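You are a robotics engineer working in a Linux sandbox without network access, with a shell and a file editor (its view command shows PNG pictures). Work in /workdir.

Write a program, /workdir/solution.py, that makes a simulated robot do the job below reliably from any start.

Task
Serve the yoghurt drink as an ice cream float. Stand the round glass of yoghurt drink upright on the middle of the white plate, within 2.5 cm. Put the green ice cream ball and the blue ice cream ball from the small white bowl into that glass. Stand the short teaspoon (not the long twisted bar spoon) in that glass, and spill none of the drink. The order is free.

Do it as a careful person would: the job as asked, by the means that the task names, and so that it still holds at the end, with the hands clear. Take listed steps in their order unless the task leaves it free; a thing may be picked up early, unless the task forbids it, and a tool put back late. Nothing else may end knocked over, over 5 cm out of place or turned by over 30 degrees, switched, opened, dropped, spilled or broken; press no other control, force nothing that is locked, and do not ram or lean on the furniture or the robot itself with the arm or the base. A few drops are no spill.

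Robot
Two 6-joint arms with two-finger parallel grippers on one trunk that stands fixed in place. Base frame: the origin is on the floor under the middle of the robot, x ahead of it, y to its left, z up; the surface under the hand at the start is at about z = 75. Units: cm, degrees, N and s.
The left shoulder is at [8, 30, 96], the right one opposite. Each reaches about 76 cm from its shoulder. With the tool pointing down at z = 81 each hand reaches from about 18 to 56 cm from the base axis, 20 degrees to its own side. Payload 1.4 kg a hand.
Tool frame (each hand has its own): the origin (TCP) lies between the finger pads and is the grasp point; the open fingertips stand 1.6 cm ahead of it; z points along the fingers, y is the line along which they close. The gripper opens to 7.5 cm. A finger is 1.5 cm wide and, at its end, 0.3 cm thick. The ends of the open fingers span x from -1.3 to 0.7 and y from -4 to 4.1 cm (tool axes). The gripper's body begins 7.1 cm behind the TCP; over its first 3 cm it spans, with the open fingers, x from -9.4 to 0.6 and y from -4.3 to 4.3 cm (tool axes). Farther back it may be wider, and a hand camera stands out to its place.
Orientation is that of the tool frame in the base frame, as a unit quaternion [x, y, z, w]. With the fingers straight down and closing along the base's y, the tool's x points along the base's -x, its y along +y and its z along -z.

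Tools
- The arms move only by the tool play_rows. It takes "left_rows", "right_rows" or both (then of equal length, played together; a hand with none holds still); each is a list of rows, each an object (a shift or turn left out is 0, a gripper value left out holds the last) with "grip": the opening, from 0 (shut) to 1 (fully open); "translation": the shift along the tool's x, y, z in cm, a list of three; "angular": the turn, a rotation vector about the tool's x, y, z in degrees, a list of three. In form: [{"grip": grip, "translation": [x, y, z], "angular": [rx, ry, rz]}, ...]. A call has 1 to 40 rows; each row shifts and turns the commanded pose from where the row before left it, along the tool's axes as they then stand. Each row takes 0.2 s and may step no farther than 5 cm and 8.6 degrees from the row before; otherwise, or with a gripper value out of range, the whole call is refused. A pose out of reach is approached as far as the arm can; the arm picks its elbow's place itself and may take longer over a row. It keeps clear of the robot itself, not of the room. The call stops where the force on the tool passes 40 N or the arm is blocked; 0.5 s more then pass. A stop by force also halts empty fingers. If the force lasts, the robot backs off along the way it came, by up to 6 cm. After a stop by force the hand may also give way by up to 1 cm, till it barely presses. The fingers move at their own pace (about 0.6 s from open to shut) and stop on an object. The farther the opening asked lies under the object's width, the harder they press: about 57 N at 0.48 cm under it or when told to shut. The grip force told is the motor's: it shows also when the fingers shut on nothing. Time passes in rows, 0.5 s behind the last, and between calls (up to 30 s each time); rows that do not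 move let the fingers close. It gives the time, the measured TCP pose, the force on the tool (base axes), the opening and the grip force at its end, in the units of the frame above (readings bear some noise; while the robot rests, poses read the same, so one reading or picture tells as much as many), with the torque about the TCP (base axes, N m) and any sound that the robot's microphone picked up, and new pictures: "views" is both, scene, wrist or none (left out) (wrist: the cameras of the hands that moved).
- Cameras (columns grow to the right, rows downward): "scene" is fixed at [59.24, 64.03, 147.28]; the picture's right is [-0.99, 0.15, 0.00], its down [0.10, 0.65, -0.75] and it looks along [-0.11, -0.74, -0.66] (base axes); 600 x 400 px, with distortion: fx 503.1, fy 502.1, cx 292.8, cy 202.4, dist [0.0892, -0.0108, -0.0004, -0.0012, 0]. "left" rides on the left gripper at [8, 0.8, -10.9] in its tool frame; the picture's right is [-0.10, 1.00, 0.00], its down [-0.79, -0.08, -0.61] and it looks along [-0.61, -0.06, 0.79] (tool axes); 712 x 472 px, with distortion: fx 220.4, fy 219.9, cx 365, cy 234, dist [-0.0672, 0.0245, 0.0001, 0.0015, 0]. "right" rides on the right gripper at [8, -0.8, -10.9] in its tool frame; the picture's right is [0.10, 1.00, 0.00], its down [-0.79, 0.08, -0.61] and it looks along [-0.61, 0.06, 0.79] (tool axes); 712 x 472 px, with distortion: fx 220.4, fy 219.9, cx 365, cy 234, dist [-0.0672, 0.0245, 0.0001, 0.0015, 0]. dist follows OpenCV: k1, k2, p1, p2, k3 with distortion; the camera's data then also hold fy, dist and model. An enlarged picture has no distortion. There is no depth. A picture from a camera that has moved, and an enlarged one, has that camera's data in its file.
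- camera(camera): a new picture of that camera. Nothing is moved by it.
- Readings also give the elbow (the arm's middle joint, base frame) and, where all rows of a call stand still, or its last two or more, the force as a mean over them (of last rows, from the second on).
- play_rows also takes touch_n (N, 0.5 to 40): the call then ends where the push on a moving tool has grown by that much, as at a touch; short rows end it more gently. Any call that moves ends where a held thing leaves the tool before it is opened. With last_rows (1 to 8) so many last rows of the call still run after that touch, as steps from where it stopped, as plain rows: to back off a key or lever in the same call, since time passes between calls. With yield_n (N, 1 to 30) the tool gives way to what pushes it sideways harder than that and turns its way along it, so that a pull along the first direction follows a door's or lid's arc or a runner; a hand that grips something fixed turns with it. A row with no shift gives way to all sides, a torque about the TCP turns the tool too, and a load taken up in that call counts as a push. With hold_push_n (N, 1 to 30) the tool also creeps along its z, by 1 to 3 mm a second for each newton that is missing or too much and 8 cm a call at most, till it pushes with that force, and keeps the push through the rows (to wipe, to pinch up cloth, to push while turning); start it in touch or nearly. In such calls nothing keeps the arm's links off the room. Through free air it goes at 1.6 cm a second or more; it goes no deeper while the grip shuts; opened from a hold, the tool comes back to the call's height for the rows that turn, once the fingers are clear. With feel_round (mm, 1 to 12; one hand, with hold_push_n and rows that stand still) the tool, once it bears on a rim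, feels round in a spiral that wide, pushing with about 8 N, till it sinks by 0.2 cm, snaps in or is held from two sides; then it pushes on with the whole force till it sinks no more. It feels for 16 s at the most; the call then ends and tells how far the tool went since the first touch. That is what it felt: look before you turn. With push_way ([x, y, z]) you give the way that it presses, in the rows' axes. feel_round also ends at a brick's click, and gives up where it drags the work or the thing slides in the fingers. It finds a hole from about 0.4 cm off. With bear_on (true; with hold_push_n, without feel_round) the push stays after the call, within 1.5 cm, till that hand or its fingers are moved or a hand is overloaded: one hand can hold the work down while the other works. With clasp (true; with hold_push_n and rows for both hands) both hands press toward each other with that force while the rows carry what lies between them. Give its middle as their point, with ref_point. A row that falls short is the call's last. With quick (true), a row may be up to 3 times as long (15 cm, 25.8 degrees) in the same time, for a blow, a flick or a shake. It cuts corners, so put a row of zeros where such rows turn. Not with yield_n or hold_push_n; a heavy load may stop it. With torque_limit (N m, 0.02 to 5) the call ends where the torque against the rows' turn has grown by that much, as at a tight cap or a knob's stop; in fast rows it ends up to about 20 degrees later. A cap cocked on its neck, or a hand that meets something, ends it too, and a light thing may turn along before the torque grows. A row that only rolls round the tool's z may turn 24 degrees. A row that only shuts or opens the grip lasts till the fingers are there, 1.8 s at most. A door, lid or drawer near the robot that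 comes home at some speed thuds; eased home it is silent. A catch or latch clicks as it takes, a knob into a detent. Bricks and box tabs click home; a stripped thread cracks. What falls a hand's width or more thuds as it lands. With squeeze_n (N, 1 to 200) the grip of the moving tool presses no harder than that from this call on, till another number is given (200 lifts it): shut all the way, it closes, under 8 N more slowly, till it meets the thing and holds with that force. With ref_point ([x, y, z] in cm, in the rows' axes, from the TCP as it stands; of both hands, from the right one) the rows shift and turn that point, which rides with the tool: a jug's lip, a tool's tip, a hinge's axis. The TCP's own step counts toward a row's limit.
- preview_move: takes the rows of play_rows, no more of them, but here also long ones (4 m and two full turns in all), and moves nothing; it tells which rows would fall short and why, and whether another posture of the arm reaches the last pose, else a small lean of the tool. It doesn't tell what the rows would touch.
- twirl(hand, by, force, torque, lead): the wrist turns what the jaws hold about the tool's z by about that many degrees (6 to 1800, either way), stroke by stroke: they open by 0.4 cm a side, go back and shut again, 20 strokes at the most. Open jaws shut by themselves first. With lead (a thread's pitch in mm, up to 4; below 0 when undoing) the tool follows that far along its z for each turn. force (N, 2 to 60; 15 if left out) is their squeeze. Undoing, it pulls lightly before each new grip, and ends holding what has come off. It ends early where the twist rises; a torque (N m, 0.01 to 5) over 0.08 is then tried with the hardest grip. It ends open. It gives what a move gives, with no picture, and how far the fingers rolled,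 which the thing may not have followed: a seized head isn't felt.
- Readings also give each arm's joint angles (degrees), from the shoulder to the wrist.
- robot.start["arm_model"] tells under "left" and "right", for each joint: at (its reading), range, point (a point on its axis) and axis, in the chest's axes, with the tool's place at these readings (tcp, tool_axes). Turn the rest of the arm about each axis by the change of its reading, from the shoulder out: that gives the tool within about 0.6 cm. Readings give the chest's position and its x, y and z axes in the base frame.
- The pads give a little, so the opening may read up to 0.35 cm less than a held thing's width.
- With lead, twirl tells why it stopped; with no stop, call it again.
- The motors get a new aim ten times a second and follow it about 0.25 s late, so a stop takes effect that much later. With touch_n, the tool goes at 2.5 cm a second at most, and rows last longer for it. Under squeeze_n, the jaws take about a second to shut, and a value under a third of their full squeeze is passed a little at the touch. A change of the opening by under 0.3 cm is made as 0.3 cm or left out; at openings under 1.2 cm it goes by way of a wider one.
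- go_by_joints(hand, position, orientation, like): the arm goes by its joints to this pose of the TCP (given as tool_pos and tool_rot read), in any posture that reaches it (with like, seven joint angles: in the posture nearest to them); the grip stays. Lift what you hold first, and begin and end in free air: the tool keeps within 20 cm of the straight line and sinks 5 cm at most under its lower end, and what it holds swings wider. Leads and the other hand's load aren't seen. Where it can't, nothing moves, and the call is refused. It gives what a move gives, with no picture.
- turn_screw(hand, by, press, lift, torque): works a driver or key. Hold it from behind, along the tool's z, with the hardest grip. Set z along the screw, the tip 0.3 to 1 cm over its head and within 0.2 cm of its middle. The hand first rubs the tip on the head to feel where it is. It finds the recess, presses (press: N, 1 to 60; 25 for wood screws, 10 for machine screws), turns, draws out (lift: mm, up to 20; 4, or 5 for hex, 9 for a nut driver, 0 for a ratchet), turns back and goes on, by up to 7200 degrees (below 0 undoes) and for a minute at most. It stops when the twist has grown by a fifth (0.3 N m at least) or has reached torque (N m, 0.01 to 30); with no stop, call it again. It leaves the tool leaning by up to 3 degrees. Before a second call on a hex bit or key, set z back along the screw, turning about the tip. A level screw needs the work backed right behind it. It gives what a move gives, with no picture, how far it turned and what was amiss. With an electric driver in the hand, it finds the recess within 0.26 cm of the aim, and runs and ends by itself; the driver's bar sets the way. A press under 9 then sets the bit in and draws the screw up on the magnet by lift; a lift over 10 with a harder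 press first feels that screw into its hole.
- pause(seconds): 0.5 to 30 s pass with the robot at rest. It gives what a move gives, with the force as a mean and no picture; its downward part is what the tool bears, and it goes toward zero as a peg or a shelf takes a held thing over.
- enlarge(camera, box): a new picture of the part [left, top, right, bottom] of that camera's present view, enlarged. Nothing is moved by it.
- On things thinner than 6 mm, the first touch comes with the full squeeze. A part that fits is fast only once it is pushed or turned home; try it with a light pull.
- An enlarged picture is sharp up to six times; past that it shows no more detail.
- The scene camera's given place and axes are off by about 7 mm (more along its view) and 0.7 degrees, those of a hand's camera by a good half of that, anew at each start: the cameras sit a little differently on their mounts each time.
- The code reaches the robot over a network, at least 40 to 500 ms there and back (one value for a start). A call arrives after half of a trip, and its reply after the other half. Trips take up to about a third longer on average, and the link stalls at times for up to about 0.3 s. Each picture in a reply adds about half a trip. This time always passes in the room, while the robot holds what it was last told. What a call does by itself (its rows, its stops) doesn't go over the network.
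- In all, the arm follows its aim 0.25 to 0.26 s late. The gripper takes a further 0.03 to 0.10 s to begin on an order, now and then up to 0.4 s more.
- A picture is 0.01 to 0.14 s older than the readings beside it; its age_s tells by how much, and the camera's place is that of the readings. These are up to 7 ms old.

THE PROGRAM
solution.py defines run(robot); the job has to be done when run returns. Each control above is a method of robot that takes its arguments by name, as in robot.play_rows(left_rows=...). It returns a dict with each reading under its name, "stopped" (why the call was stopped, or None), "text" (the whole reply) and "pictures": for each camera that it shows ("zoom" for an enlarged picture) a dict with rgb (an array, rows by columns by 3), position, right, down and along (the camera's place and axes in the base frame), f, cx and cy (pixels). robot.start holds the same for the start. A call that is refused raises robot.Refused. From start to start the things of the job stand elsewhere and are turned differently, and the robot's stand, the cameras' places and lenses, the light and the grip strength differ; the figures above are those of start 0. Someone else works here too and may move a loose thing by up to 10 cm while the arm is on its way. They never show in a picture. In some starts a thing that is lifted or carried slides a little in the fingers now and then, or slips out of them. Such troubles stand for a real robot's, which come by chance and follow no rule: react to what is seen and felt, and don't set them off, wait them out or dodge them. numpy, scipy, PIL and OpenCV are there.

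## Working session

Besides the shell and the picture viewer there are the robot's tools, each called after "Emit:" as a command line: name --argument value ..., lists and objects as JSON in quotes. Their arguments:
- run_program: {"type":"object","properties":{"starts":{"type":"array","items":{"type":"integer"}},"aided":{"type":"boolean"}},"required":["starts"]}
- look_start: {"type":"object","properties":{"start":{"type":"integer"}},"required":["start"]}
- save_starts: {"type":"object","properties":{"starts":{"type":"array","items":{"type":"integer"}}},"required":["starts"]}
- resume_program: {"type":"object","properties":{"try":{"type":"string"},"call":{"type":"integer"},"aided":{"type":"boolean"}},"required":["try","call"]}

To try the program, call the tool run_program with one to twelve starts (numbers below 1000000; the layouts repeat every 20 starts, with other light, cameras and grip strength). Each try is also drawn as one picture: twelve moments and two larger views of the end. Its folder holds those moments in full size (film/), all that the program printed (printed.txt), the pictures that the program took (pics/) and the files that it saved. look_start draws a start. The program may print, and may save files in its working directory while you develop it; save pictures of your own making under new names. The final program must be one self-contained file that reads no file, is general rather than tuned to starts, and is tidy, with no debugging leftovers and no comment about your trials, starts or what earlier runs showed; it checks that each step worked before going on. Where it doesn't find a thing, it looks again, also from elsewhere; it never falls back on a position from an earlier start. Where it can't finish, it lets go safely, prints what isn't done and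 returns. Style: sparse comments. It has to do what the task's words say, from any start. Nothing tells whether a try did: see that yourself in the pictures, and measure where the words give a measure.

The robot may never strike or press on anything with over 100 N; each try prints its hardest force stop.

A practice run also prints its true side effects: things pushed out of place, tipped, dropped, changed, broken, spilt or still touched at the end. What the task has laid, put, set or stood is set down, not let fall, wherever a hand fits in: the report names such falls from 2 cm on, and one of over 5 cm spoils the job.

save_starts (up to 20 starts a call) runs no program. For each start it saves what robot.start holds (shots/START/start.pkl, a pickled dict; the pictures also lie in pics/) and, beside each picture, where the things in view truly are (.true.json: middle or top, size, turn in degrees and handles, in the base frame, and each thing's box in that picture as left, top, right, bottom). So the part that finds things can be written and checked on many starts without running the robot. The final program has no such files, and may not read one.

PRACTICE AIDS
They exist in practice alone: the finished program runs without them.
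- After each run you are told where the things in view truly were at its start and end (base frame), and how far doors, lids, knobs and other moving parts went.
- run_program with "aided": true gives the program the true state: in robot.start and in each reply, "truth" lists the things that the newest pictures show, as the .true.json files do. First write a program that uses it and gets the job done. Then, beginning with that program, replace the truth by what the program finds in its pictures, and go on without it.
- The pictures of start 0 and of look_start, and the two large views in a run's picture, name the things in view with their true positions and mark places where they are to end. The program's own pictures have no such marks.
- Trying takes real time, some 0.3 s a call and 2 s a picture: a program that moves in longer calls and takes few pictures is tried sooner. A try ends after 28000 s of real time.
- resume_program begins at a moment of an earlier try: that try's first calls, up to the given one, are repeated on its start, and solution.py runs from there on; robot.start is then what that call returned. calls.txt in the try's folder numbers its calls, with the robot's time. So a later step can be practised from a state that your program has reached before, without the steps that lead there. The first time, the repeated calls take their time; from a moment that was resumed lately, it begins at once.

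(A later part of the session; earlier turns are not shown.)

```bash
cd /workdir && cat src/job.py
```

```text
SHAPES = {'plate': plate_outline, 'bowl': bowl_outline, 'glass': glass_outline}
LIKELY = {'plate': 0.48, 'bowl': 0.42, 'glass': 0.5}
SURE = {'plate': 0.64, 'bowl': 0.52, 'glass': 0.58}
CLEAR = {'plate': 0.62, 'bowl': 0.6, 'glass': 0.88, 'spoon': 0.6, 'green': np.inf, 'blue': np.inf}
GLASS_GRIP_H, TOP_REACH, SIDE_REACH = 7.45, 62, 80
SPOON_GRIP, SPOON_OPENING, TIP_CORNER = 3.9, 3.2, np.array([-0.6, 0, 1.6])
SPOON_DROOP, WRIST, TRIES = 4, np.array([-4.5, 0, -17]), 7
GLASS_SQUEEZE, SPOON_SQUEEZE = 35, 25


def turn_by(degrees):
    return rotvec(np.radians(degrees) * UP)


def apart(a, b):
    return np.linalg.norm(flat(a - b))


class HeldGlass:
    """The glass's foot and axis in the tool frame, and the hand's unread tilt."""

    def __init__(self, arm, look, foot):
        self.arm, self.origin = arm, foot
        self.note(look, foot)
        self.unread = look.tool.T @ arm.R

    def note(self, look, foot):
        self.foot, self.axis = look.tool.T @ (foot - look.tcp), look.tool.T @ UP

    def follow(self, look):
        tilt = np.cross(look.tool @ self.axis, UP)[:2]
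        foot, tilt, score = look.measure(glass_outline, look.tcp + look.tilted(tilt).tool @ self.foot, 0.8, tilt)
        log_fit(look, 'glass', foot, tilt, score)  #D
        if score > LIKELY['glass']:
            self.note(look.tilted(tilt), foot)
            log('held', self.foot, self.axis)  #D

    def upright(self, yaw):
        """For a heading of the hand: its orientation as read, and the way from it to the foot."""
        R = rotvec(np.cross(self.arm.R @ self.axis, UP)) @ self.arm.R
        R = turn_by(yaw - heading((R @ self.unread)[:, 2])) @ R
        return R @ self.unread, R @ self.foot


class SpoonGrasp(NamedTuple):
    """along counts from the spoon's middle toward its bowl; with sense 1 the bowl is on the camera's side."""
    arm: Arm
    along: float
    slant: float
    sense: int = 1
    bank: float = 0
    final: bool = False

    @property
    def opening(self):
        return SPOON_OPENING + 1.6 * (self.along > 3)

    def pose(self, centre, way):
        c, s = np.cos(np.radians(self.slant)), np.sin(np.radians(self.slant))
        x, z = c * self.sense * way + s * UP, s * self.sense * way - c * UP
        R = rotvec(np.radians(self.bank) * way) @ np.c_[x, np.cross(z, x), z]
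        return centre + self.along * way - R @ TIP_CORNER, R

    def sights(self):
        """The heights above the grasp from which the camera shows the whole spoon."""
        spoon = np.zeros(3), np.array([1.0, 0, 0])
        p, R = self.pose(*spoon)
        return [rise for rise in (3.5, 5, 6.5, 8) if self.arm.lens.sees((spoon_points(*spoon) - p - rise * UP) @ R, 45).all()]


class HeldSpoon:
    """The gripped point and the spoon's tip, in the tool frame."""

    def __init__(self, grasp):
        slant = np.radians(grasp.slant + SPOON_DROOP)
        self.grasp, self.arm, self.grip = grasp, grasp.arm, TIP_CORNER + [0.2, 0, -0.45]
        self.tip = self.grip + (SPOON_L / 2 - grasp.along) * np.array([grasp.sense * np.cos(slant), 0, np.sin(slant)])
        self.doubts = itertools.cycle((9, -18, 9))

    @property
    def axis(self):
        return unit(self.tip - self.grip)

    def ends(self):
        return np.array([self.tip - SPOON_L * self.axis, self.tip])

    def drooped(self, degrees):
        return self.grip + rotvec([0, -np.radians(degrees), 0]) @ (self.tip - self.grip)

    def fit(self, look, droop):
        """The score and the tip of the spoon's bowl, sought from a guess at how far it has drooped."""
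        tip = self.drooped(droop)
        for reach in (0.8, 0.4):
            way = look.tool @ unit(tip - self.grip)
            scoop, _, score = look.measure(scoop_outline(way, look.tool[:, 1]), look.tcp + look.tool @ tip - 2 * way, reach, height=reach, lean=0.01)
            scoop = look.tool.T @ (scoop - look.tcp)
            tip = scoop + 2 * unit(scoop - self.grip)
        return score - 0.02 * np.linalg.norm(tip - self.tip), tip

    def look(self):
        """Measures the spoon in a new picture, unless it is held edge on. Gives the picture with the spoon left out."""
        look = self.arm.look()
        if self.arm.width > 0.45:
            score, tip = max((self.fit(look, droop) for droop in (-9, 0, 9, 18)), key=lambda fit: fit[0])
            log('scoop', round(score, 2), tip, 'was', self.tip)  #D
            if score > 0.6:
                self.tip = tip
        tip, way = look.tcp + look.tool @ self.tip, look.tool @ self.axis
        rim = scoop_outline(1.15 * way, 1.25 * look.tool[:, 1])(None)[:, :3]
        return look.hiding(tip - 2.1 * way + rim).hiding(tip - np.outer([4, 4, 12, 12], way) + np.outer([.5, -.5, .6, -.6], look.tool[:, 1]))


class Job:
    def __init__(self, robot):
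        self.robot, self.room = robot, Room()
        self.arms = [Arm(robot, 'right'), Arm(robot, 'left')]
        self.scene_error = np.zeros(3)
        self.last_seen, self.bumps, self.picks, self.tried = {}, [], [], {name: [] for name in (*BALLS, 'spoon')}
        self.brought, self.done, self.changed = set(), set(), False
        self.sides = itertools.cycle([(37, 35), (27, -35), (7, 50), (45, -10)])

    def take(self, arm):
        for other in self.arms:
            if other is not arm:
                other.park()
        return arm

    def travel(self, arm, p, R, load=None, grip=None, step=3.0):
        q = arm.solve(p, R)
        if q is None:
            raise Trouble('a place is out of reach')
        body, options = hand_points(arm.width), {} if grip is None else {'grip': grip, 'squeeze_n': 200}
        self.take(arm).swing(q, body if load is None else np.vstack([body, load]), step, **options)

    @contextlib.contextmanager
    def minding(self, place):
        """Notes the place if the arm meets something about there."""
        try:
            yield
        except Halted:
            self.bumps.append(place)
            raise

    def bring(self, arm):
        """Only from here on may the hand's load end up in its place."""
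        self.brought.add(arm.held)
        self.changed = True

    def deliver(self, arm, action, put_back=None):
        """Tries action for as long as the hand has its load; failing that, puts the load back."""
        name = arm.held
        for attempt in [action] * 3 + [put_back or (lambda: self.put_back(arm))] * 2:
            try:
                return attempt()
            except Trouble as trouble:
                print(f'{TITLES[name]} is not there yet: {trouble}')
                log('trouble', trouble)  #D
                if not (arm.held and arm.holds(name)):
                    arm.held, self.last_seen[name] = None, flat(arm.p) + TABLE * UP
                    return None
        with contextlib.suppress(Trouble):
            arm.lower(arm.p, TABLE, step=0.8)
        arm.release(1.5)

    def put_back(self, arm):
        p, R = arm.took
        arm.rise(22 if arm.held == 'spoon' else 13)
        self.travel(arm, p + 9 * UP, R)
        arm.reach(p + 1.5 * UP, step=0.8, within=0.3)
        arm.lower(p, p[2] - 0.5)
        arm.relax()
        arm.release(1.2)

    # Finding things

    def scene(self):
        return View(self.robot.camera(camera='scene')['pictures']['scene'])

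    def overviews(self):
        """The counter from the fixed camera and from the hands, with the arms turned several ways."""
        for arm in self.arms:
            arm.park()
        yield self.scene()
        eye = View(self.robot.start['pictures']['scene']).p
        for arm in sorted(self.arms, key=lambda a: apart(a.base, eye)):
            for turn in (0, 35, 65):
                self.take(arm).fold(turn)
                yield self.scene()
                yield arm.look()

    def guesses(self, name):
        """Places that may hold a thing, each with whether it clearly does. The doubtful ones come last."""
        doubtful = []
        for view in self.overviews():
            by_hand = isinstance(view, Look)
            plan = Plan(view, cell=0.3 if by_hand and name in SHAPES else 0.2)
            within = np.minimum(*(plan.distance(arm.base) for arm in self.arms)) < (SIDE_REACH if name == 'glass' else TOP_REACH)
            if name == 'spoon':
                peaks = [(score, centre[:2]) for score, centre, _ in plan.spoons(where=within)][:2]
            else:
                peaks = plan.peaks(within * (1.5 * plan.ball(name, TABLE + BALL_R + 0.4) if name in BALLS else getattr(plan, name)()), 2, 6.0)
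            for value, xy in peaks:
                log('guess', name, by_hand, round(value, 2), xy, rel(name, xy))  #D
                value, place = (0.8 * value, np.r_[xy, TABLE]) if by_hand else (value, np.r_[xy, TABLE] - self.scene_error)
                if value > CLEAR[name]:
                    yield place, True
                elif value > 0.4:
                    doubtful.append((value, place))
        places = [place for _, place in sorted(doubtful, key=lambda guess: -guess[0])]
        yield from [(place, False) for i, place in enumerate(places) if all(apart(place, better) > 6 for better in places[:i])][:5]

    def vantage(self, target, distance, height, steepest, aside, arms):
        """An arm and a pose from which its camera shows target, if need be from beyond the platform's edge."""
        arms = [arm for arm in self.arms if arm.held] or arms or self.arms
        arms = sorted(arms, key=lambda a: np.linalg.norm(target - a.base) + (12 if a.parked else 0))
        for past, pitch, arm in itertools.product((min(PLATFORM[1, 0] + 6, target[0] + 1), -np.inf), range(steepest, 60, 10), arms):
            for turn in (aside, 0, 25, -25, 50, -50, 75, -75):
                R = tool_frame(heading(target - arm.base) + turn, pitch)
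                p = target - distance * R[:, 2]
                p[2] = max(p[2], TABLE + max(height, 22 if arm.held == 'spoon' else 18.5 if 'spoon' in self.brought else 0))
                sight = p + R @ arm.mount['p'] - target
                if (target[0] + sight[0] * (PLATFORM[1, 2] - target[2]) / sight[2] > past
                        and self.room.clearance(p + hand_points(OPEN) @ R.T, ('clutter',)) > 2.5 and arm.solve(p, R) is not None):
                    return arm, p, R
        return None

    def looks(self, places, name=None, distance=17, steepest=12, aside=0, arms=None):
        """Each of the places, then of the guesses at name, with an arm and its picture.

        The hand stays higher over a doubtful place, and over one where it has met something.
        """
        for place, clear in itertools.chain(((place, True) for place in places), self.guesses(name) if name else ()):
            extra = 12 * ((not clear) + sum(apart(place, bump) < 6 for bump in self.bumps))
            found = self.vantage(place, distance + extra, 14 + extra, steepest, aside, arms)
            if found:
                arm, p, R = found
                with self.minding(place):
                    self.travel(arm, p, R, grip=None if arm.held else OPEN)
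                yield place, arm, arm.look()

    def measure(self, look, name, reaches, near=None, **options):
        """Updates where a round thing is. Gives the look with its tilt mended, or None."""
        fits = []
        for reach in reaches:
            foot, tilt, score = look.measure(SHAPES[name], self.room.at[name] if near is None else near, reach, **options)
            log_fit(look, name, foot, tilt, score)  #D
            if score > LIKELY[name] and -2.5 < foot[2] - TABLE < 3.5:
                fits.append((score, foot, tilt))
                if score > SURE[name]:
                    break
        if not fits:
            return None
        _, self.room.at[name], tilt = max(fits, key=lambda fit: fit[0])
        return look.tilted(tilt)

    def find(self, name, steepest=12, aside=0):
        """Brings a hand's camera over a round thing and measures it."""
        known = [self.room.at[name]] if name in self.room.at else []
        for place, arm, look in self.looks(known, name, 15 if name == 'bowl' else 17, steepest, aside):
            look = self.measure(look, name, (2.0, 5.0), near=flat(place) + (TABLE + 0.5) * UP)
            if look:
                return arm, look
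        self.room.at.pop(name, None)
        raise Missing(f'{TITLES[name]} was not found')

    def where(self, name):
        if name not in self.room.at:
            self.find(name)
        return self.room.at[name]

    def survey(self):
        for arm in self.arms:
            arm.park()
        for plan, name in itertools.product((Plan(View(self.robot.start['pictures']['scene'])), Plan(self.scene())), SHAPES):
            value, xy = plan.peaks(getattr(plan, name)(), 1)[0]
            log('survey', name, round(value, 2), xy, rel(name, xy))  #D
            if value > CLEAR[name]:
                self.room.at[name] = np.r_[xy, TABLE]
        seen = self.room.at.get('plate')
        self.find('plate')
        if seen is not None and apart(seen, self.room.at['plate']) < 5:
            self.scene_error = flat(seen - self.room.at['plate'])
            for name in set(self.room.at) - {'plate'}:
                self.room.at[name] = self.room.at[name] - self.scene_error

    # The glass

    def glass_grasp(self, foot):
        """The arm and the steepest side grasp that reach the glass with some way to spare, since a stretched arm sways."""
        for pitch, spare in zip(range(45, 73, 3), (3, 3, 3, 3, 3, 3, 2, 1.5, 0.7, -0.5)):
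            for arm in sorted(self.arms, key=lambda a: np.linalg.norm(foot - a.base)):
                for turn in (0, 15, -15, 30, -30, 45, -45):
                    R = tool_frame(heading(foot - arm.base) + turn, pitch)
                    p, ahead = foot + (GLASS_GRIP_H + 0.65 / np.sin(np.radians(pitch))) * UP, unit(flat(R[:, 2]))
                    way = np.array([p - back * R[:, 2] + hand_points(OPEN) @ R.T for back in (0, 4, 8)])
                    if self.room.clearance(way, ('glass', 'plate')).min() > 1.5 and all(
                            arm.solve(p + d, R) is not None for d in (spare * ahead, (spare - 1) * ahead + 6 * UP, 2 * UP - 12 * R[:, 2])):
                        return arm, R, p - foot
        raise Trouble('the glass is out of reach')

    def grasp_glass(self):
        foot = self.where('glass')
        arm, R, grip = self.glass_grasp(foot)
        self.travel(arm, foot + grip - 12 * R[:, 2] + 2 * UP, R, grip=OPEN)
        for back, step, reach, leeway in ((6.5, 1.5, 2.0, 5.0), (3.0, 1.0, 1.0, 2.0), (0.0, 0.5, 0.7, 1.5), (0.0, 0.2, 0.5, 1.5)):
            if not self.measure(arm.look(), 'glass', (reach, 5.0)):
                arm.rise(15)
                self.find('glass')
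                raise Trouble('the glass was not where it had been seen')
            if apart(self.room.at['glass'], foot) > leeway:
                raise Trouble('the glass has moved')
            foot = self.room.at['glass']
            if np.linalg.norm(foot + grip - back * R[:, 2] - arm.p) > 0.4:
                arm.reach(foot + grip - back * R[:, 2], step, within=0.5)
< truncated lines 317-591 >
...    known, best, found = [self.last_seen['spoon']] if 'spoon' in self.last_seen else [], 0.45, None
        for score, spoon, arm, look in self.spoon_sightings(known):
            score -= 0.06 * sum(apart(spoon[0], place) < 3 for place in self.picks)
            if score > best:
                best, found = score, (spoon, arm, look)
            if score > CLEAR['spoon']:
                break
        if not found:
            self.picks.clear()
            raise Missing('the teaspoon was not found')
        spoon, arm, look = found
        if known and apart(known[0], spoon[0]) > 3:
            self.tried['spoon'].clear()
        self.last_seen['spoon'], beyond = spoon[0], spoon[0] + 14 * unit(flat(spoon[0] - arm.base))
        self.room.map_clutter([look] + [seen[2] for seen in self.looks([beyond], None, 20, 22, arms=[arm])], *spoon)
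        log_clutter(self.room)  #D
        return spoon

    def spoon_grasps(self):
        """Grasps by the handle's end to stand the spoon, then others all along it to lay it down better."""
        arms = sorted(self.arms, key=lambda a: a.parked)
        grasps = [SpoonGrasp(arm, -SPOON_GRIP, slant, final=True) for slant in (25, 20, 15, 10) for arm in arms]
        holds = [(along, bank) for places in ((-1, -SPOON_GRIP), (1.5, -5.5, 4.8)) for bank in (0, 11, -11, 18, -18) for along in places]
        grasps += [SpoonGrasp(arm, along, slant, sense, bank) for along, bank in holds
                   for slant in (0, -12, 12, -24, 24) for arm in arms for sense in (1, -1)]
        return [grasp for grasp in grasps if grasp.sights()]

    def spoon_pose(self, grasp, spoon):
        """The hand's pose for a grasp, with the fingertips on whatever lies under them."""
        p, R = grasp.pose(*spoon)
        ground = max(self.room.ground(p + R @ (TIP_CORNER + [0, side * grasp.opening / 2, 0])) for side in (1, -1))
        return p + (ground - TABLE) * UP, R

    def hand_fits(self, grasp, spoon, spare, rise=11):
        (p, R), hand = self.spoon_pose(grasp, spoon), hand_points(grasp.opening)
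        pts, out = p + hand @ R.T, max(spare, 0.1) * unit(flat(p - grasp.arm.base))
        upper = pts[hand[:, 2] < -2]
        return (self.room.clearance(upper, ('plate',)) > 1.2 + spare and self.room.clearance(np.vstack([upper, pts + 1.5 * UP])) > 0.6 + spare / 2
                and all(apart(p + R @ WRIST, bump) > 5 for bump in self.bumps)
                and all(grasp.arm.solve(p + d, R) is not None for d in (out - UP, out + rise * UP, -out)))

    def spoon_entry(self, grasp):
        """The hand's orientation with the held spoon standing in the glass."""
        arm, foot, choices = grasp.arm, self.where('glass'), []
        for lean in (13, 18, 22):
            for turn in (0, 15, -15, 30, -30, 45, -45, 60, -60):
                pitch = 90 - grasp.slant - SPOON_DROOP - lean
                R = tool_frame(heading(foot - arm.base) + turn, pitch)
                p, back = foot + 11 * UP, -unit(flat(R[:, 2]))
                gap = self.room.clearance(p + hand_points(SPOON_OPENING) @ R.T, ('glass', 'clutter'))
                if gap > 1.8 and all(arm.solve(p + d, R) is not None for d in (-UP, 13 * UP, 13 * UP + 8 * back)):
                    choices.append((min(gap, 4) - abs(turn) / 60 - abs(pitch - 48) / 10, R))
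        return max(choices, key=lambda choice: choice[0])[1] if choices else None

    def spoon_places(self, spoon):
        """Free places round the spoon, the nearest and roomiest first."""
        choices = []
        for turn, x, y in itertools.product(range(-160, 161, 20), *[range(-12, 13, 4)] * 2):
            place = spoon[0] + [x, y, 0], turn_by(turn) @ spoon[1]
            pts = spoon_points(*place) + 0.5 * UP
            if (turn or x or y) and self.room.clearance(pts) > 3:
                choices.append((abs(turn) / 15 + np.hypot(x, y) - 1.5 * min(self.room.clearance(pts, self.room.at), 8), place))
        return [place for _, place in sorted(choices, key=lambda choice: choice[0])]

    def way_is_free(self, grasp, spoon, place, spare):
        """The spoon is drawn halfway to its place before it turns."""
        start, end = (centre + grasp.along * way for centre, way in (spoon, place))
        turn = (heading(place[1]) - heading(spoon[1]) + 180) % 360 - 180
        least = min(1.5, self.room.clearance(spoon_points(*spoon) + 4 * UP) - 0.2)
        for share, turned in ((0.25, 0), (0.5, 0), (2 / 3, 1 / 3), (5 / 6, 2 / 3)):
            way = turn_by(turned * turn) @ spoon[1]
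            pose = start + share * (end - start) - grasp.along * way + 4 * UP, way
            if self.room.clearance(spoon_points(*pose)) < (1.5 if turned * turn else least) or not self.hand_fits(grasp, pose, spare, 1):
                return False
        return True

    def spoon_plan(self, grasps, spoon, spare):
        """The first grasp that serves and, unless it is final, where it lays the spoon: ready for one that is, or at least free."""
        stands = functools.cache(lambda grasp: self.spoon_entry(grasp) is not None)
        fits = functools.cache(lambda grasp: self.hand_fits(grasp, spoon, spare))
        finals = [grasp for grasp in self.spoon_grasps() if grasp.final and grasp.slant >= 20]
        places = self.spoon_places(spoon)

        @functools.cache
        def ready(k):
            centre, way = places[k]
            return any(all(self.hand_fits(g, (centre, turn_by(error) @ way), 1.5) for error in (-9, 9)) and stands(g) for g in finals)
        on_counter = max(self.room.ground(p) for p in spoon_points(*spoon)[1:11]) == TABLE
        for anywhere, grasp in itertools.product((False, True), grasps):
            if grasp.final and on_counter and fits(grasp) and stands(grasp):
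                return grasp, None
            for k, place in enumerate(places if fits(grasp) and not grasp.final else []):
                if (anywhere or ready(k)) and self.hand_fits(grasp, place, spare + 0.5, 5) and self.way_is_free(grasp, spoon, place, spare):
                    return grasp, place
        return None

    def track_spoon(self, arm, spoon, reach, turn):
        score, seen = self.spot_spoon(arm.look(), spoon[0], self.room.level(*spoon), reach, heading(spoon[1]) + np.linspace(-turn, turn, 17))
        if score < 0.38:
            raise Trouble('the teaspoon is not where it was')
        self.last_seen['spoon'] = seen[0]
        self.room.shift_clutter(seen[0] - spoon[0])
        return seen

    def opening_at(self, grasp, p, R):
        """Wide where there is room, so that the fingers hide little of the spoon."""
        return OPEN if self.room.clearance(p + hand_points(OPEN) @ R.T) > 2.5 else grasp.opening

    def hover_over_spoon(self, spoon):
        """Brings a hand over the spoon. Gives the grasp, where to lay the spoon if need be, and the spoon as seen from there."""
        def setbacks(grasp):
            return 2.5 * (not grasp.final) + sum(1 + (g == grasp) for g in self.tried['spoon'] if (g.arm, g.sense) == (grasp.arm, grasp.sense))
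        for _ in range(4):
            grasps = sorted(self.spoon_grasps(), key=setbacks)
            for spare in (0.6, 0.15, -0.45):
                plan = self.spoon_plan(grasps, spoon, spare)
                if plan:
                    break
            else:
                break
            grasp = plan[0]
            self.tried['spoon'].append(grasp)
            p, R = self.spoon_pose(grasp, spoon)
            with self.minding(p + R @ WRIST):
                self.travel(grasp.arm, p + 10 * UP, R, grip=self.opening_at(grasp, p + 10 * UP, R))
            spoon = self.track_spoon(grasp.arm, spoon, 5.5, 20)
            log('spoon plan', grasp.arm.side, grasp[1:])  #D
            plan = self.spoon_plan([grasp], spoon, spare - 0.45)
            if plan:
                return (*plan, spoon)
        raise Trouble('the teaspoon is out of reach')

    def pick_spoon(self, grasp, spoon):
        arm, (p, R) = grasp.arm, self.spoon_pose(grasp, spoon)
        with self.minding(p + R @ WRIST):
            p = p + grasp.sights()[0] * UP
            arm.shift(p - arm.p, R, step=1.0, grip=self.opening_at(grasp, p, R))
            spoon = self.track_spoon(arm, spoon, 1.8, 8)
            p, R = self.spoon_pose(grasp, spoon)
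            arm.grip(grasp.opening, wait=2)
            arm.shift(p + 1.5 * UP - arm.p, R, step=1.0)
        arm.lower(p, TABLE - 1.0, gently=p[2] > grasp.pose(*spoon)[0][2])
        log('spoon touch', arm.p - p)  #D
        if arm.p[2] > p[2] + 3.0:
            raise Trouble('the fingers did not get down to the teaspoon')
        self.picks.append(spoon[0])
        arm.seize('spoon', SPOON_SQUEEZE)
        return HeldSpoon(grasp)

    def lift_spoon(self, held, height):
        """Draws it out from under the robot's platform first."""
        arm = held.arm
        under = PLATFORM[1, 0] + 2.5 - (arm.p + held.ends() @ arm.R.T)[:, 0].min()
        if under > 0 and arm.p[2] < PLATFORM[1, 2]:
            arm.took = arm.took[0] + [under, 0, 0], arm.took[1]
            arm.shift([under, 0, 2.0], step=0.8)
        arm.rise(height)

    def lay_spoon(self, held, place):
        arm, (p, R) = held.arm, held.grasp.pose(*place)
        self.lift_spoon(held, arm.took[0][2] - TABLE + 4.5)
        arm.shift(flat(p - arm.p) / 2)
        arm.shift(p + 4 * UP - arm.p, R, turn=5.0)
        arm.shift(-2 * UP, step=1.0)
        arm.lower(p, p[2] - 2.0)
        arm.relax()
        arm.release(held.grasp.opening - arm.width)
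        self.last_seen['spoon'] = place[0]
        arm.rise()

    def stand_spoon(self, held):
        arm, entry = held.arm, self.spoon_entry(held.grasp)
        self.lift_spoon(held, 14 if arm.R[2, 2] < -0.85 else 24)
        if entry is None:
            raise Trouble('the glass is out of reach')
        back = -unit(flat(entry[:, 2]))
        self.bring(arm)
        self.travel(arm, self.room.at['glass'] + 11.5 * UP + 8 * back - entry @ held.tip, entry, load=held.ends(), step=2.0)
        for behind, reach, leeway in ((4.0, 2.0, 4.0), (0.2, 1.0, 1.5)):
            look = self.face_glass(arm, held.look(), reach, leeway)
            log_truth('spoon')  #D
            goal = self.room.at['glass'] + behind * back - look.tool @ held.tip
            arm.reach(goal + 11.0 * UP, step=1.0, within=0.3)
        if arm.lower(goal, goal[2] + 7.2, step=0.7):
            held.tip = held.drooped(next(held.doubts))
            raise Trouble('it met the rim')
        look = self.face_glass(arm, held.look(), 0.7, 1.5)
        log_truth('spoon')  #D
        goal = self.room.at['glass'] + 0.9 * back - look.tool @ held.tip
        if apart(goal, arm.p) > 2.8:
            raise Trouble('it is not in the mouth of the glass')
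        arm.shift(goal + 2.6 * UP - arm.p, step=0.5)
        arm.lower(goal, goal[2] + 0.4, step=0.45, gently=True)
        log('spoon in', arm.p - goal)  #D
        if arm.p[2] > goal[2] + 3.0:
            raise Trouble('it did not reach the bottom')
        arm.look()  #D
        log_truth('spoon')  #D
        arm.release(2.3)
        arm.shift(2.5 * back + 3.5 * UP, step=0.7)
        arm.shift(2 * back + (TABLE + 19 - arm.p[2]) * UP)

    def add_spoon(self):
        for _ in range(2):
            grasp, place, spoon = self.hover_over_spoon(self.find_spoon())
            log('place', place)  #D
            held = self.pick_spoon(grasp, spoon)
            self.tried['spoon'].clear()
            if place is None:
                return self.deliver(held.arm, lambda: self.stand_spoon(held))
            self.deliver(held.arm, lambda: self.lay_spoon(held, place))

    # The whole job

    def inspect(self):
        """Looks at the glass, from up to three sides, and notes what is where it belongs."""
        offsets = []
        self.done.discard('glass')
        for steepest, aside in ((17, 0), next(self.sides), next(self.sides)):
            arm, look = self.find('glass', steepest, aside)
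            foot = self.room.at['glass']
            log('afloat', [round(look.afloat(colour, foot), 2) for colour in BALLS], sorted(self.brought))  #D
            self.done |= {colour for colour in BALLS if colour in self.brought and look.afloat(colour, foot) > 0.3}
            if 'spoon' in self.brought - self.done:
                near = arm.close_up(look, foot + np.vstack([circle(2, 4.5, 12), circle(14, 5, 12)])[:, :3])
                keep(near, name='near', foot=foot, tilt=(0, 0), score=1, px=near.project(foot + glass_points()))  #D
                log('handle', round(near.handle(foot), 2))  #D
                if near.handle(foot) > 0.08:
                    self.done.add('spoon')
            if self.measure(look.hiding(foot + glass_points()), 'plate', (1.5, 4.0), near=foot - PLATE_FLOOR * UP, height=0.4, lean=1.0):
                offsets.append(apart(foot, self.room.at['plate']))
                log('off the middle', foot - self.room.at['plate'])  #D
            if offsets and np.mean(offsets) < (1.5 if len(offsets) == 1 else 1.9):
                self.done.add('glass')
            if self.done >= self.brought:
                break
        if not offsets:
            self.room.at.pop('plate', None)

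    def attempt(self, step, *args):
        """Gives the number of tries that it counts for."""
        cost = 1
        try:
            step(*args)
        except Trouble as trouble:
            print(f'trying again: {trouble}')
            log('trouble', trouble)  #D
            if isinstance(trouble, Missing):
                cost, self.changed = 3, bool(self.brought)
        for arm in self.arms:
            try:
                arm.withdraw()
            except Trouble as trouble:
                print(trouble)
        return cost

    def serve(self):
        """Gives the things that did not get to their places."""
        steps = {'glass': (self.place_glass,), 'green': (self.add_ball, 'green'), 'blue': (self.add_ball, 'blue'), 'spoon': (self.add_spoon,)}
        tries = dict.fromkeys(steps, 0)
        self.attempt(self.survey)
        while True:
            at_hand = 'glass' in self.room.at and min(apart(self.room.at['glass'], arm.base) for arm in self.arms) < TOP_REACH
            left = [name for name in steps if name not in self.done and tries[name] < TRIES and (at_hand or name == 'glass')]
            if not left:
                return [name for name in steps if name not in self.done]
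            name = min(set(left) & set(BALLS), key=lambda colour: (tries[colour], BALLS.index(colour))) if left[0] in BALLS else left[0]
            tries[name] += self.attempt(*steps[name])
            if self.changed:
                self.attempt(self.inspect)
                self.changed = False


def run(robot):
    robot = Spy(robot)  #D
    job = Job(robot)
    left = job.serve()
    for arm in job.arms:
        job.attempt(arm.park)
    for name in left:
        print(f'not done: {TITLES[name]} is not seen', 'on the middle of the plate' if name == 'glass' else 'in the glass')
    robot.done()  #D
```

```bash
cd /workdir && sed -n 315,595p src/job.py
```

```text
            if np.linalg.norm(foot + grip - back * R[:, 2] - arm.p) > 0.4:
                arm.reach(foot + grip - back * R[:, 2], step, within=0.5)
        try:
            arm.seize('glass', GLASS_SQUEEZE)
            self.bring(arm)
            look = self.measure(arm.look(), 'glass', (0.5, 1.5))
            if not look:
                raise Trouble('the glass does not show in the hand')
        except Trouble:
            self.release_glass(arm)
            raise
        return HeldGlass(arm, look, self.room.at.pop('glass'))

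    def release_glass(self, arm):
        arm.release(OPEN)
        arm.shift(2.5 * UP - 1.0 * unit(flat(arm.R[:, 2])), step=0.6)
        arm.shift(5 * UP - 3.0 * unit(flat(arm.R[:, 2])))

    def glass_route(self, glass, spot):
        """The heading and the height with which the held glass gets to spot most freely."""
        arm, choices = glass.arm, []
        now = heading(arm.R[:, 2])
        level, hang = glass.upright(now)
        body = np.vstack([hand_points(arm.width) @ level.T, hang + glass_points()])
        for turn in heading(spot - arm.base) - now + np.array([0, -10, 10, -20, 20, -30, 30, -45, 45, -60, 60]):
            end = spot - turn_by(turn) @ hang
            if all(arm.solve(end + rise * UP, turn_by(turn) @ level) is not None for rise in (0, 3)):
                gap = self.room.clearance(end + body @ turn_by(turn).T, ('plate',))
                choices.append((min(gap, 3.5) - 0.02 * len(choices), turn, end))
        if not choices:
            raise Trouble('its place is out of reach')
        gap, turn, end = max(choices, key=lambda choice: choice[0])
        lowest = max(spot[2], glass.origin[2] + PLATE_FLOOR * (apart(arm.p, end) > 12)) - hang[2] + 2.6
        for height in lowest + np.arange(0, 10, 0.8):
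            way = [flat(arm.p + s * (end - arm.p)) + height * UP + body @ turn_by(s * turn).T for s in np.linspace(0, 1, 25)]
            if self.room.clearance(np.array(way), ('plate',)).min() > min(1.5, gap):
                break
        return now + turn, height

    def step_glass(self, glass, by, yaw, step):
        """Moves the laden hand by what the readings call for, since its sag changes on the way."""
        arm = glass.arm
        arm.shift(by, glass.upright(yaw)[0] @ arm.R.T @ arm.aim_R, step=step, turn=2.0)

    def carry_glass(self, glass, to_plate):
        arm = glass.arm
        for _ in range(16):
            look = arm.look()
            glass.follow(look)
            spot = self.room.at['plate'] + PLATE_FLOOR * UP if to_plate else glass.origin
            foot = arm.p + arm.R @ glass.unread.T @ glass.foot
            if to_plate and apart(foot, spot) < 3.5:
                tilt = arm.R @ logrot(glass.unread.T)
                look = look.hiding(arm.p + arm.R @ glass.foot + glass_points() @ rotvec(np.cross(UP, arm.R @ glass.axis)).T)
                look = self.measure(look, 'plate', (1.5, 5.0), tilt=tilt[:2], lean=3.0)
                if not look:
                    self.place_from_scene('plate')
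                    continue
                if np.linalg.norm(logrot(look.tool @ glass.unread @ arm.R.T)) > np.radians(4):
                    glass.unread = look.tool.T @ arm.R
                spot = self.room.at['plate'] + PLATE_FLOOR * UP
            yaw, height = self.glass_route(glass, spot)
            goal = spot - glass.upright(yaw)[1]
            if apart(goal, arm.p) < 1.3 and abs(yaw - heading(arm.R[:, 2])) < 12:
                return self.set_glass_down(glass, spot)
            now, here = heading(arm.R[:, 2]), arm.p - 0.5 * unit(flat(arm.R[:, 2]))
            for _ in range(7):
                if arm.p[2] < height - 0.5:
                    self.step_glass(glass, (flat(here) + height * UP - arm.p).clip(-1, [1, 1, 2.5]), now, 0.5)
            share = 1 / np.ceil(apart(goal, arm.p) / 10)
            self.step_glass(glass, share * flat(goal - arm.p) + (height - arm.p[2]) * UP, now + share * (yaw - now), 1.2)
        raise Trouble('it did not come to its place')

    def place_from_scene(self, name):
        plan = Plan(self.scene())
        value, xy = plan.peaks(getattr(plan, name)(), 1)[0]
        spot = np.r_[xy, self.room.at[name][2]] - self.scene_error
        if value < CLEAR[name] or apart(spot, self.room.at[name]) < 2:
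            raise Trouble(f'{TITLES[name]} does not show')
        self.room.at[name] = spot

    def set_glass_down(self, glass, spot):
        """Aims short by the arm's sideways sag, which springs back as the glass is set down."""
        arm, yaw = glass.arm, heading(glass.arm.R[:, 2])
        goal = spot - glass.upright(yaw)[1] + 0.8 * flat(arm.p - arm.aim).clip(-1, 1)
        self.step_glass(glass, flat(goal - arm.p), yaw, 0.5)
        touched = arm.lower(goal, goal[2] - 1.5)
        log('set down', touched, arm.p - goal)  #D
        if not touched or arm.p[2] > goal[2] + 1.5:
            raise Trouble('it did not come to stand')
        self.room.at['glass'] = spot
        self.release_glass(arm)

    def place_glass(self):
        self.where('plate')
        glass = self.grasp_glass()
        self.deliver(glass.arm, lambda: self.carry_glass(glass, True), lambda: self.carry_glass(glass, False))
        if 'glass' not in self.room.at:
            self.room.at['glass'] = self.last_seen.get('glass', glass.origin)
            glass.arm.release(OPEN)

    def face_glass(self, arm, look, reach, leeway):
        """Measures the glass from a hand that brings something."""
        foot = self.room.at['glass']
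        look = self.measure(look, 'glass', (reach, 5.0))
        if not look:
            arm.rise(24 if arm.held == 'spoon' else 15)
            self.find('glass')
        if not look or apart(self.room.at['glass'], foot) > leeway:
            raise Trouble('the glass has moved')
        return look

    # The balls

    def spot_ball(self, look, colour, near, reach, height=0.1, least=0.4):
        """Measures a ball near a place, if it shows; height tells how well its level is known."""
        plan = Plan.around(look, near, reach + 5, 0.1 if reach < 8 else 0.15)
        score = plan.ball(colour, near[2]) * (plan.distance(near) < reach)
        if 'glass' in self.room.at:
            score *= plan.distance(look.on_plane(look.project(self.room.at['glass'] + DRINK_H * UP), near[2])) > DRINK_R
        value, xy = plan.peaks(score, 1)[0]
        centre, _, score = look.measure(ball_outline(colour), np.r_[xy, near[2]], 0.2 + height, height=height, lean=0.01)
        log_fit(look, colour, centre, (0, 0), score, value)  #D
        if value > 0.15 and score > least:
            self.room.at[colour] = centre
            return True
        return False

    def spot_balls_in_bowl(self, look, least=0.4):
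        for colour in BALLS:
            if colour not in self.done:
                self.spot_ball(look, colour, self.room.at['bowl'] + (BOWL_FLOOR + BALL_R) * UP, 4.0, least=least)

    def find_ball(self, colour):
        """Tells whether it lies in the bowl."""
        def elsewhere(places, name=None):
            for place, _, look in self.looks(places, name):
                if self.spot_ball(look, colour, flat(place) + (TABLE + BALL_R + 0.8) * UP, 16, height=0.8):
                    self.last_seen[colour] = flat(self.room.at[colour]) + TABLE * UP
                    return apart(self.room.at[colour], self.room.at.get('bowl', 0)) > BOWL_R
            return False
        for name in BALLS:
            self.room.at.pop(name, None)
        if colour in self.last_seen and elsewhere([self.last_seen.pop(colour)]):
            return False
        self.room.at.pop(colour, None)
        for steepest, aside in ((12, 0), (2, 40), (22, -40)):
            self.spot_balls_in_bowl(self.find('bowl', steepest, aside)[1])
            if colour in self.room.at:
                return True
        if elsewhere([self.room.at[name] for name in ('glass', 'bowl') if name in self.room.at], colour):
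            return False
        raise Missing(f'{TITLES[colour]} was not found')

    def ball_grasp(self, colour):
        """The arm and the orientation whose fingers get round the ball most freely, unlike those that failed."""
        ball = self.room.at[colour]
        frames = np.array([(turn, pitch, roll) for pitch in range(0, 46, 5) for turn in (range(-180, 180, 15) if pitch else [0])
                           for roll in range(-180, 180, 10) if np.sin(np.radians(pitch)) * abs(np.sin(np.radians(roll))) < 0.25])
        turn, pitch, roll = frames.T
        awkward = np.abs((turn - roll + 180) % 360 - 180) / 600 + pitch * (1 - np.cos(np.radians(turn))) / 150 + (pitch - 15).clip(0) / 50
        wide, caged = (hand_points(width) - BALL_IN_HAND for width in (BALL_OPENING, BALL_CAGE))
        choices = []
        for arm in self.arms:
            Rs = np.array([tool_frame(heading(ball - arm.base) + frame[0], *frame[1:]) for frame in frames])
            above, there = ball + 0.6 * UP + wide @ Rs.transpose(0, 2, 1), ball + caged @ Rs.transpose(0, 2, 1)
            near = np.minimum(*(self.room.clearance(pts, (colour, 'clutter')) for pts in (above, there + 0.15 * UP)))
            far = self.room.clearance(there[:, caged[:, 2] < -5], set(self.room.at) - {'glass'} | {'clutter'})
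            value = 1.5 * np.minimum(near, 0.5) + 0.5 * np.minimum(far - 2.5, 0) - 2 * np.abs(Rs[:, 2, 1]) - awkward - 0.3 * arm.parked
            for R in self.tried[colour]:
                value -= 0.7 * (np.einsum('nij,ij->n', Rs, R) > 1 + 2 * np.cos(np.radians(25)))
            choices += [(value[k], arm, Rs[k]) for k in np.flatnonzero((near > -1.0) & (far > 0.5))]
        for value, arm, R in sorted(choices, key=lambda choice: -choice[0]):
            if all(arm.solve(ball - R @ BALL_IN_HAND + rise * UP + 0.7 * R[:, 2], R) is not None for rise in (0, 11)):
                log('ball grasp', arm.side, round(value, 2), 'z', R[:, 2], 'x', R[:, 0], 'tilt', round(R[2, 1], 2))  #D
                return arm, R
        raise Trouble(f'{TITLES[colour]} is out of reach')

    def track_ball(self, arm, colour, in_bowl, reach, leeway, least):
        """The hand's place for gripping the ball. One that shows less clearly than least is placed by the bowl."""
        ball, bowl, look = self.room.at[colour], self.room.at.get('bowl'), arm.look()
        if in_bowl:
            look = self.measure(look, 'bowl', (reach, 5.0), height=0.4 * reach)
            if look:
                for name in set(BALLS) & set(self.room.at):
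                    self.room.at[name] = self.room.at[name] + self.room.at['bowl'] - bowl
                self.spot_balls_in_bowl(look, least)
        elif not self.spot_ball(look, colour, ball, leeway, height=0.6):
            look = None
        if not look or apart(self.room.at[colour], ball) > leeway:
            raise Trouble(f'{TITLES[colour]} is not where it was')
        return self.room.at[colour] - look.tool @ BALL_IN_HAND

    def pick_ball(self, colour):
        in_bowl = self.find_ball(colour)
        arm, R = self.ball_grasp(colour)
        self.travel(arm, self.room.at[colour] - R @ BALL_IN_HAND + 10 * UP, R, grip=BALL_OPENING)
        self.tried[colour].append(R)
        arm.shift(self.track_ball(arm, colour, in_bowl, 1.5, 4.0, 0.4) + 3.2 * UP - arm.p, step=1.2)
        goal = self.track_ball(arm, colour, in_bowl, 0.8, 1.5, 0.58)
        arm.shift(goal + 1.6 * UP - arm.p, step=0.5)
        arm.lower(goal, goal[2] + 0.85, step=0.3)
        log('at ball', arm.p - goal)  #D
        if arm.p[2] > goal[2] + 1.3 or apart(arm.p, goal) > 0.8:
            raise Trouble(f'the fingers did not get round {TITLES[colour]}')
        arm.grip(BALL_CAGE, wait=1)
        if arm.lower(arm.p, goal[2] + (0.2 if in_bowl else -1.0), step=0.25):
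            arm.shift(0.6 * (arm.p[2] - arm.aim[2]) * UP)
        log('at ball', arm.p - goal)  #D
        arm.pinch(colour)
        del self.room.at[colour]
        return arm

    def drop_ball(self, arm):
        arm.rise()
        top = self.where('glass') + 9.2 * UP
        for pitch in (17, 24, 31, 38, 45):
            R = tool_frame(heading(top - arm.base), pitch)
            spot = unit(flat(R[:, 2])) * (pitch - 15) * 0.035 - R @ BALL_IN_HAND
            if all(arm.solve(top + spot + R[:, 2] * 2 + rise * UP, R) is not None for rise in (0, 7)):
                break
        self.bring(arm)
        self.travel(arm, top + spot + (8 if 'spoon' in self.brought else 5) * UP, R, step=1.5)
        for rise, reach, leeway in ((1.8, 2.0, 4.0), (-1.7, 0.7, 1.5)):
            self.face_glass(arm, arm.look(), reach, leeway)
            log_truth(arm.held)  #D
            arm.reach(self.room.at['glass'] + spot + (9.2 + rise) * UP, step=0.7, within=0.3)
        self.face_glass(arm, arm.look(), 0.5, 1.5)
        log_truth(arm.held)  #D
        miss = arm.p - self.room.at['glass'] - spot
        if apart(miss, 0) > 1.3 or miss[2] > 9.2:
            raise Trouble('it did not get into the mouth of the glass')
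        arm.release(0.8)
        arm.shift(7 * UP, step=0.8)

    def add_ball(self, colour):
        arm = self.pick_ball(colour)
        self.deliver(arm, lambda: self.drop_ball(arm))

    # The spoon

    def beside_glass(self, look, near):
        """Near the glass, the dishes' places are taken from the same picture as the spoon's."""
        foot = self.where('glass')
        mended = apart(near, foot) < 14 and self.measure(look, 'glass', (1.5,))
        for name in ('plate', 'bowl'):
            if name in self.room.at:
                self.room.at[name] = self.room.at[name] + self.room.at['glass'] - foot
        return mended or look

    def spot_spoon(self, look, near, level, reach, headings=range(0, 360, 6)):
        """The best match near a place: its score, and its middle and way. The middle is mended for how high it would lie."""
        look, matches = self.beside_glass(look, near), [(0, near, UP)]
        plan = Plan.around(look, near, reach + 11, 0.125)
        for fine in (True, False):
            matches += plan.spoons(level, headings, plan.distance(near) < reach, fine)
            score, centre, way = max(matches, key=lambda match: match[0])
            if score > 0.55:
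                break
        px = look.project(centre + 0.7 * UP)
        for _ in range(3):
            centre = look.on_plane(px, self.room.level(centre, way) + 0.7)
        log_spoon(look, centre - 0.7 * UP, heading(way), score)  #D
        return score, (flat(centre) + TABLE * UP, way)

    def spoon_sightings(self, known):
        """A spoon that has been seen before may have fallen onto the plate, behind the glass. A match off to one side gets a second look."""
        round_glass = (self.looks([self.where('glass')], aside=aside) for aside in (50, -50) if known)
        for place, arm, look in itertools.chain(self.looks(known), *round_glass, self.looks([], 'spoon')):
            score, spoon = self.spot_spoon(look, place, self.room.ground(place), 13)
            yield score, spoon, arm, look
            for place, arm, look in self.looks([spoon[0]] if score > 0.4 and apart(spoon[0], place) > 3 else []):
                yield *self.spot_spoon(look, place, self.room.level(*spoon), 4), arm, look

    def find_spoon(self):
        """The first clear match, or else the best. One counts for less where a grasp has already been tried."""
        known, best, found = [self.last_seen['spoon']] if 'spoon' in self.last_seen else [], 0.45, None
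        for score, spoon, arm, look in self.spoon_sightings(known):
            score -= 0.06 * sum(apart(spoon[0], place) < 3 for place in self.picks)
            if score > best:
                best, found = score, (spoon, arm, look)
```

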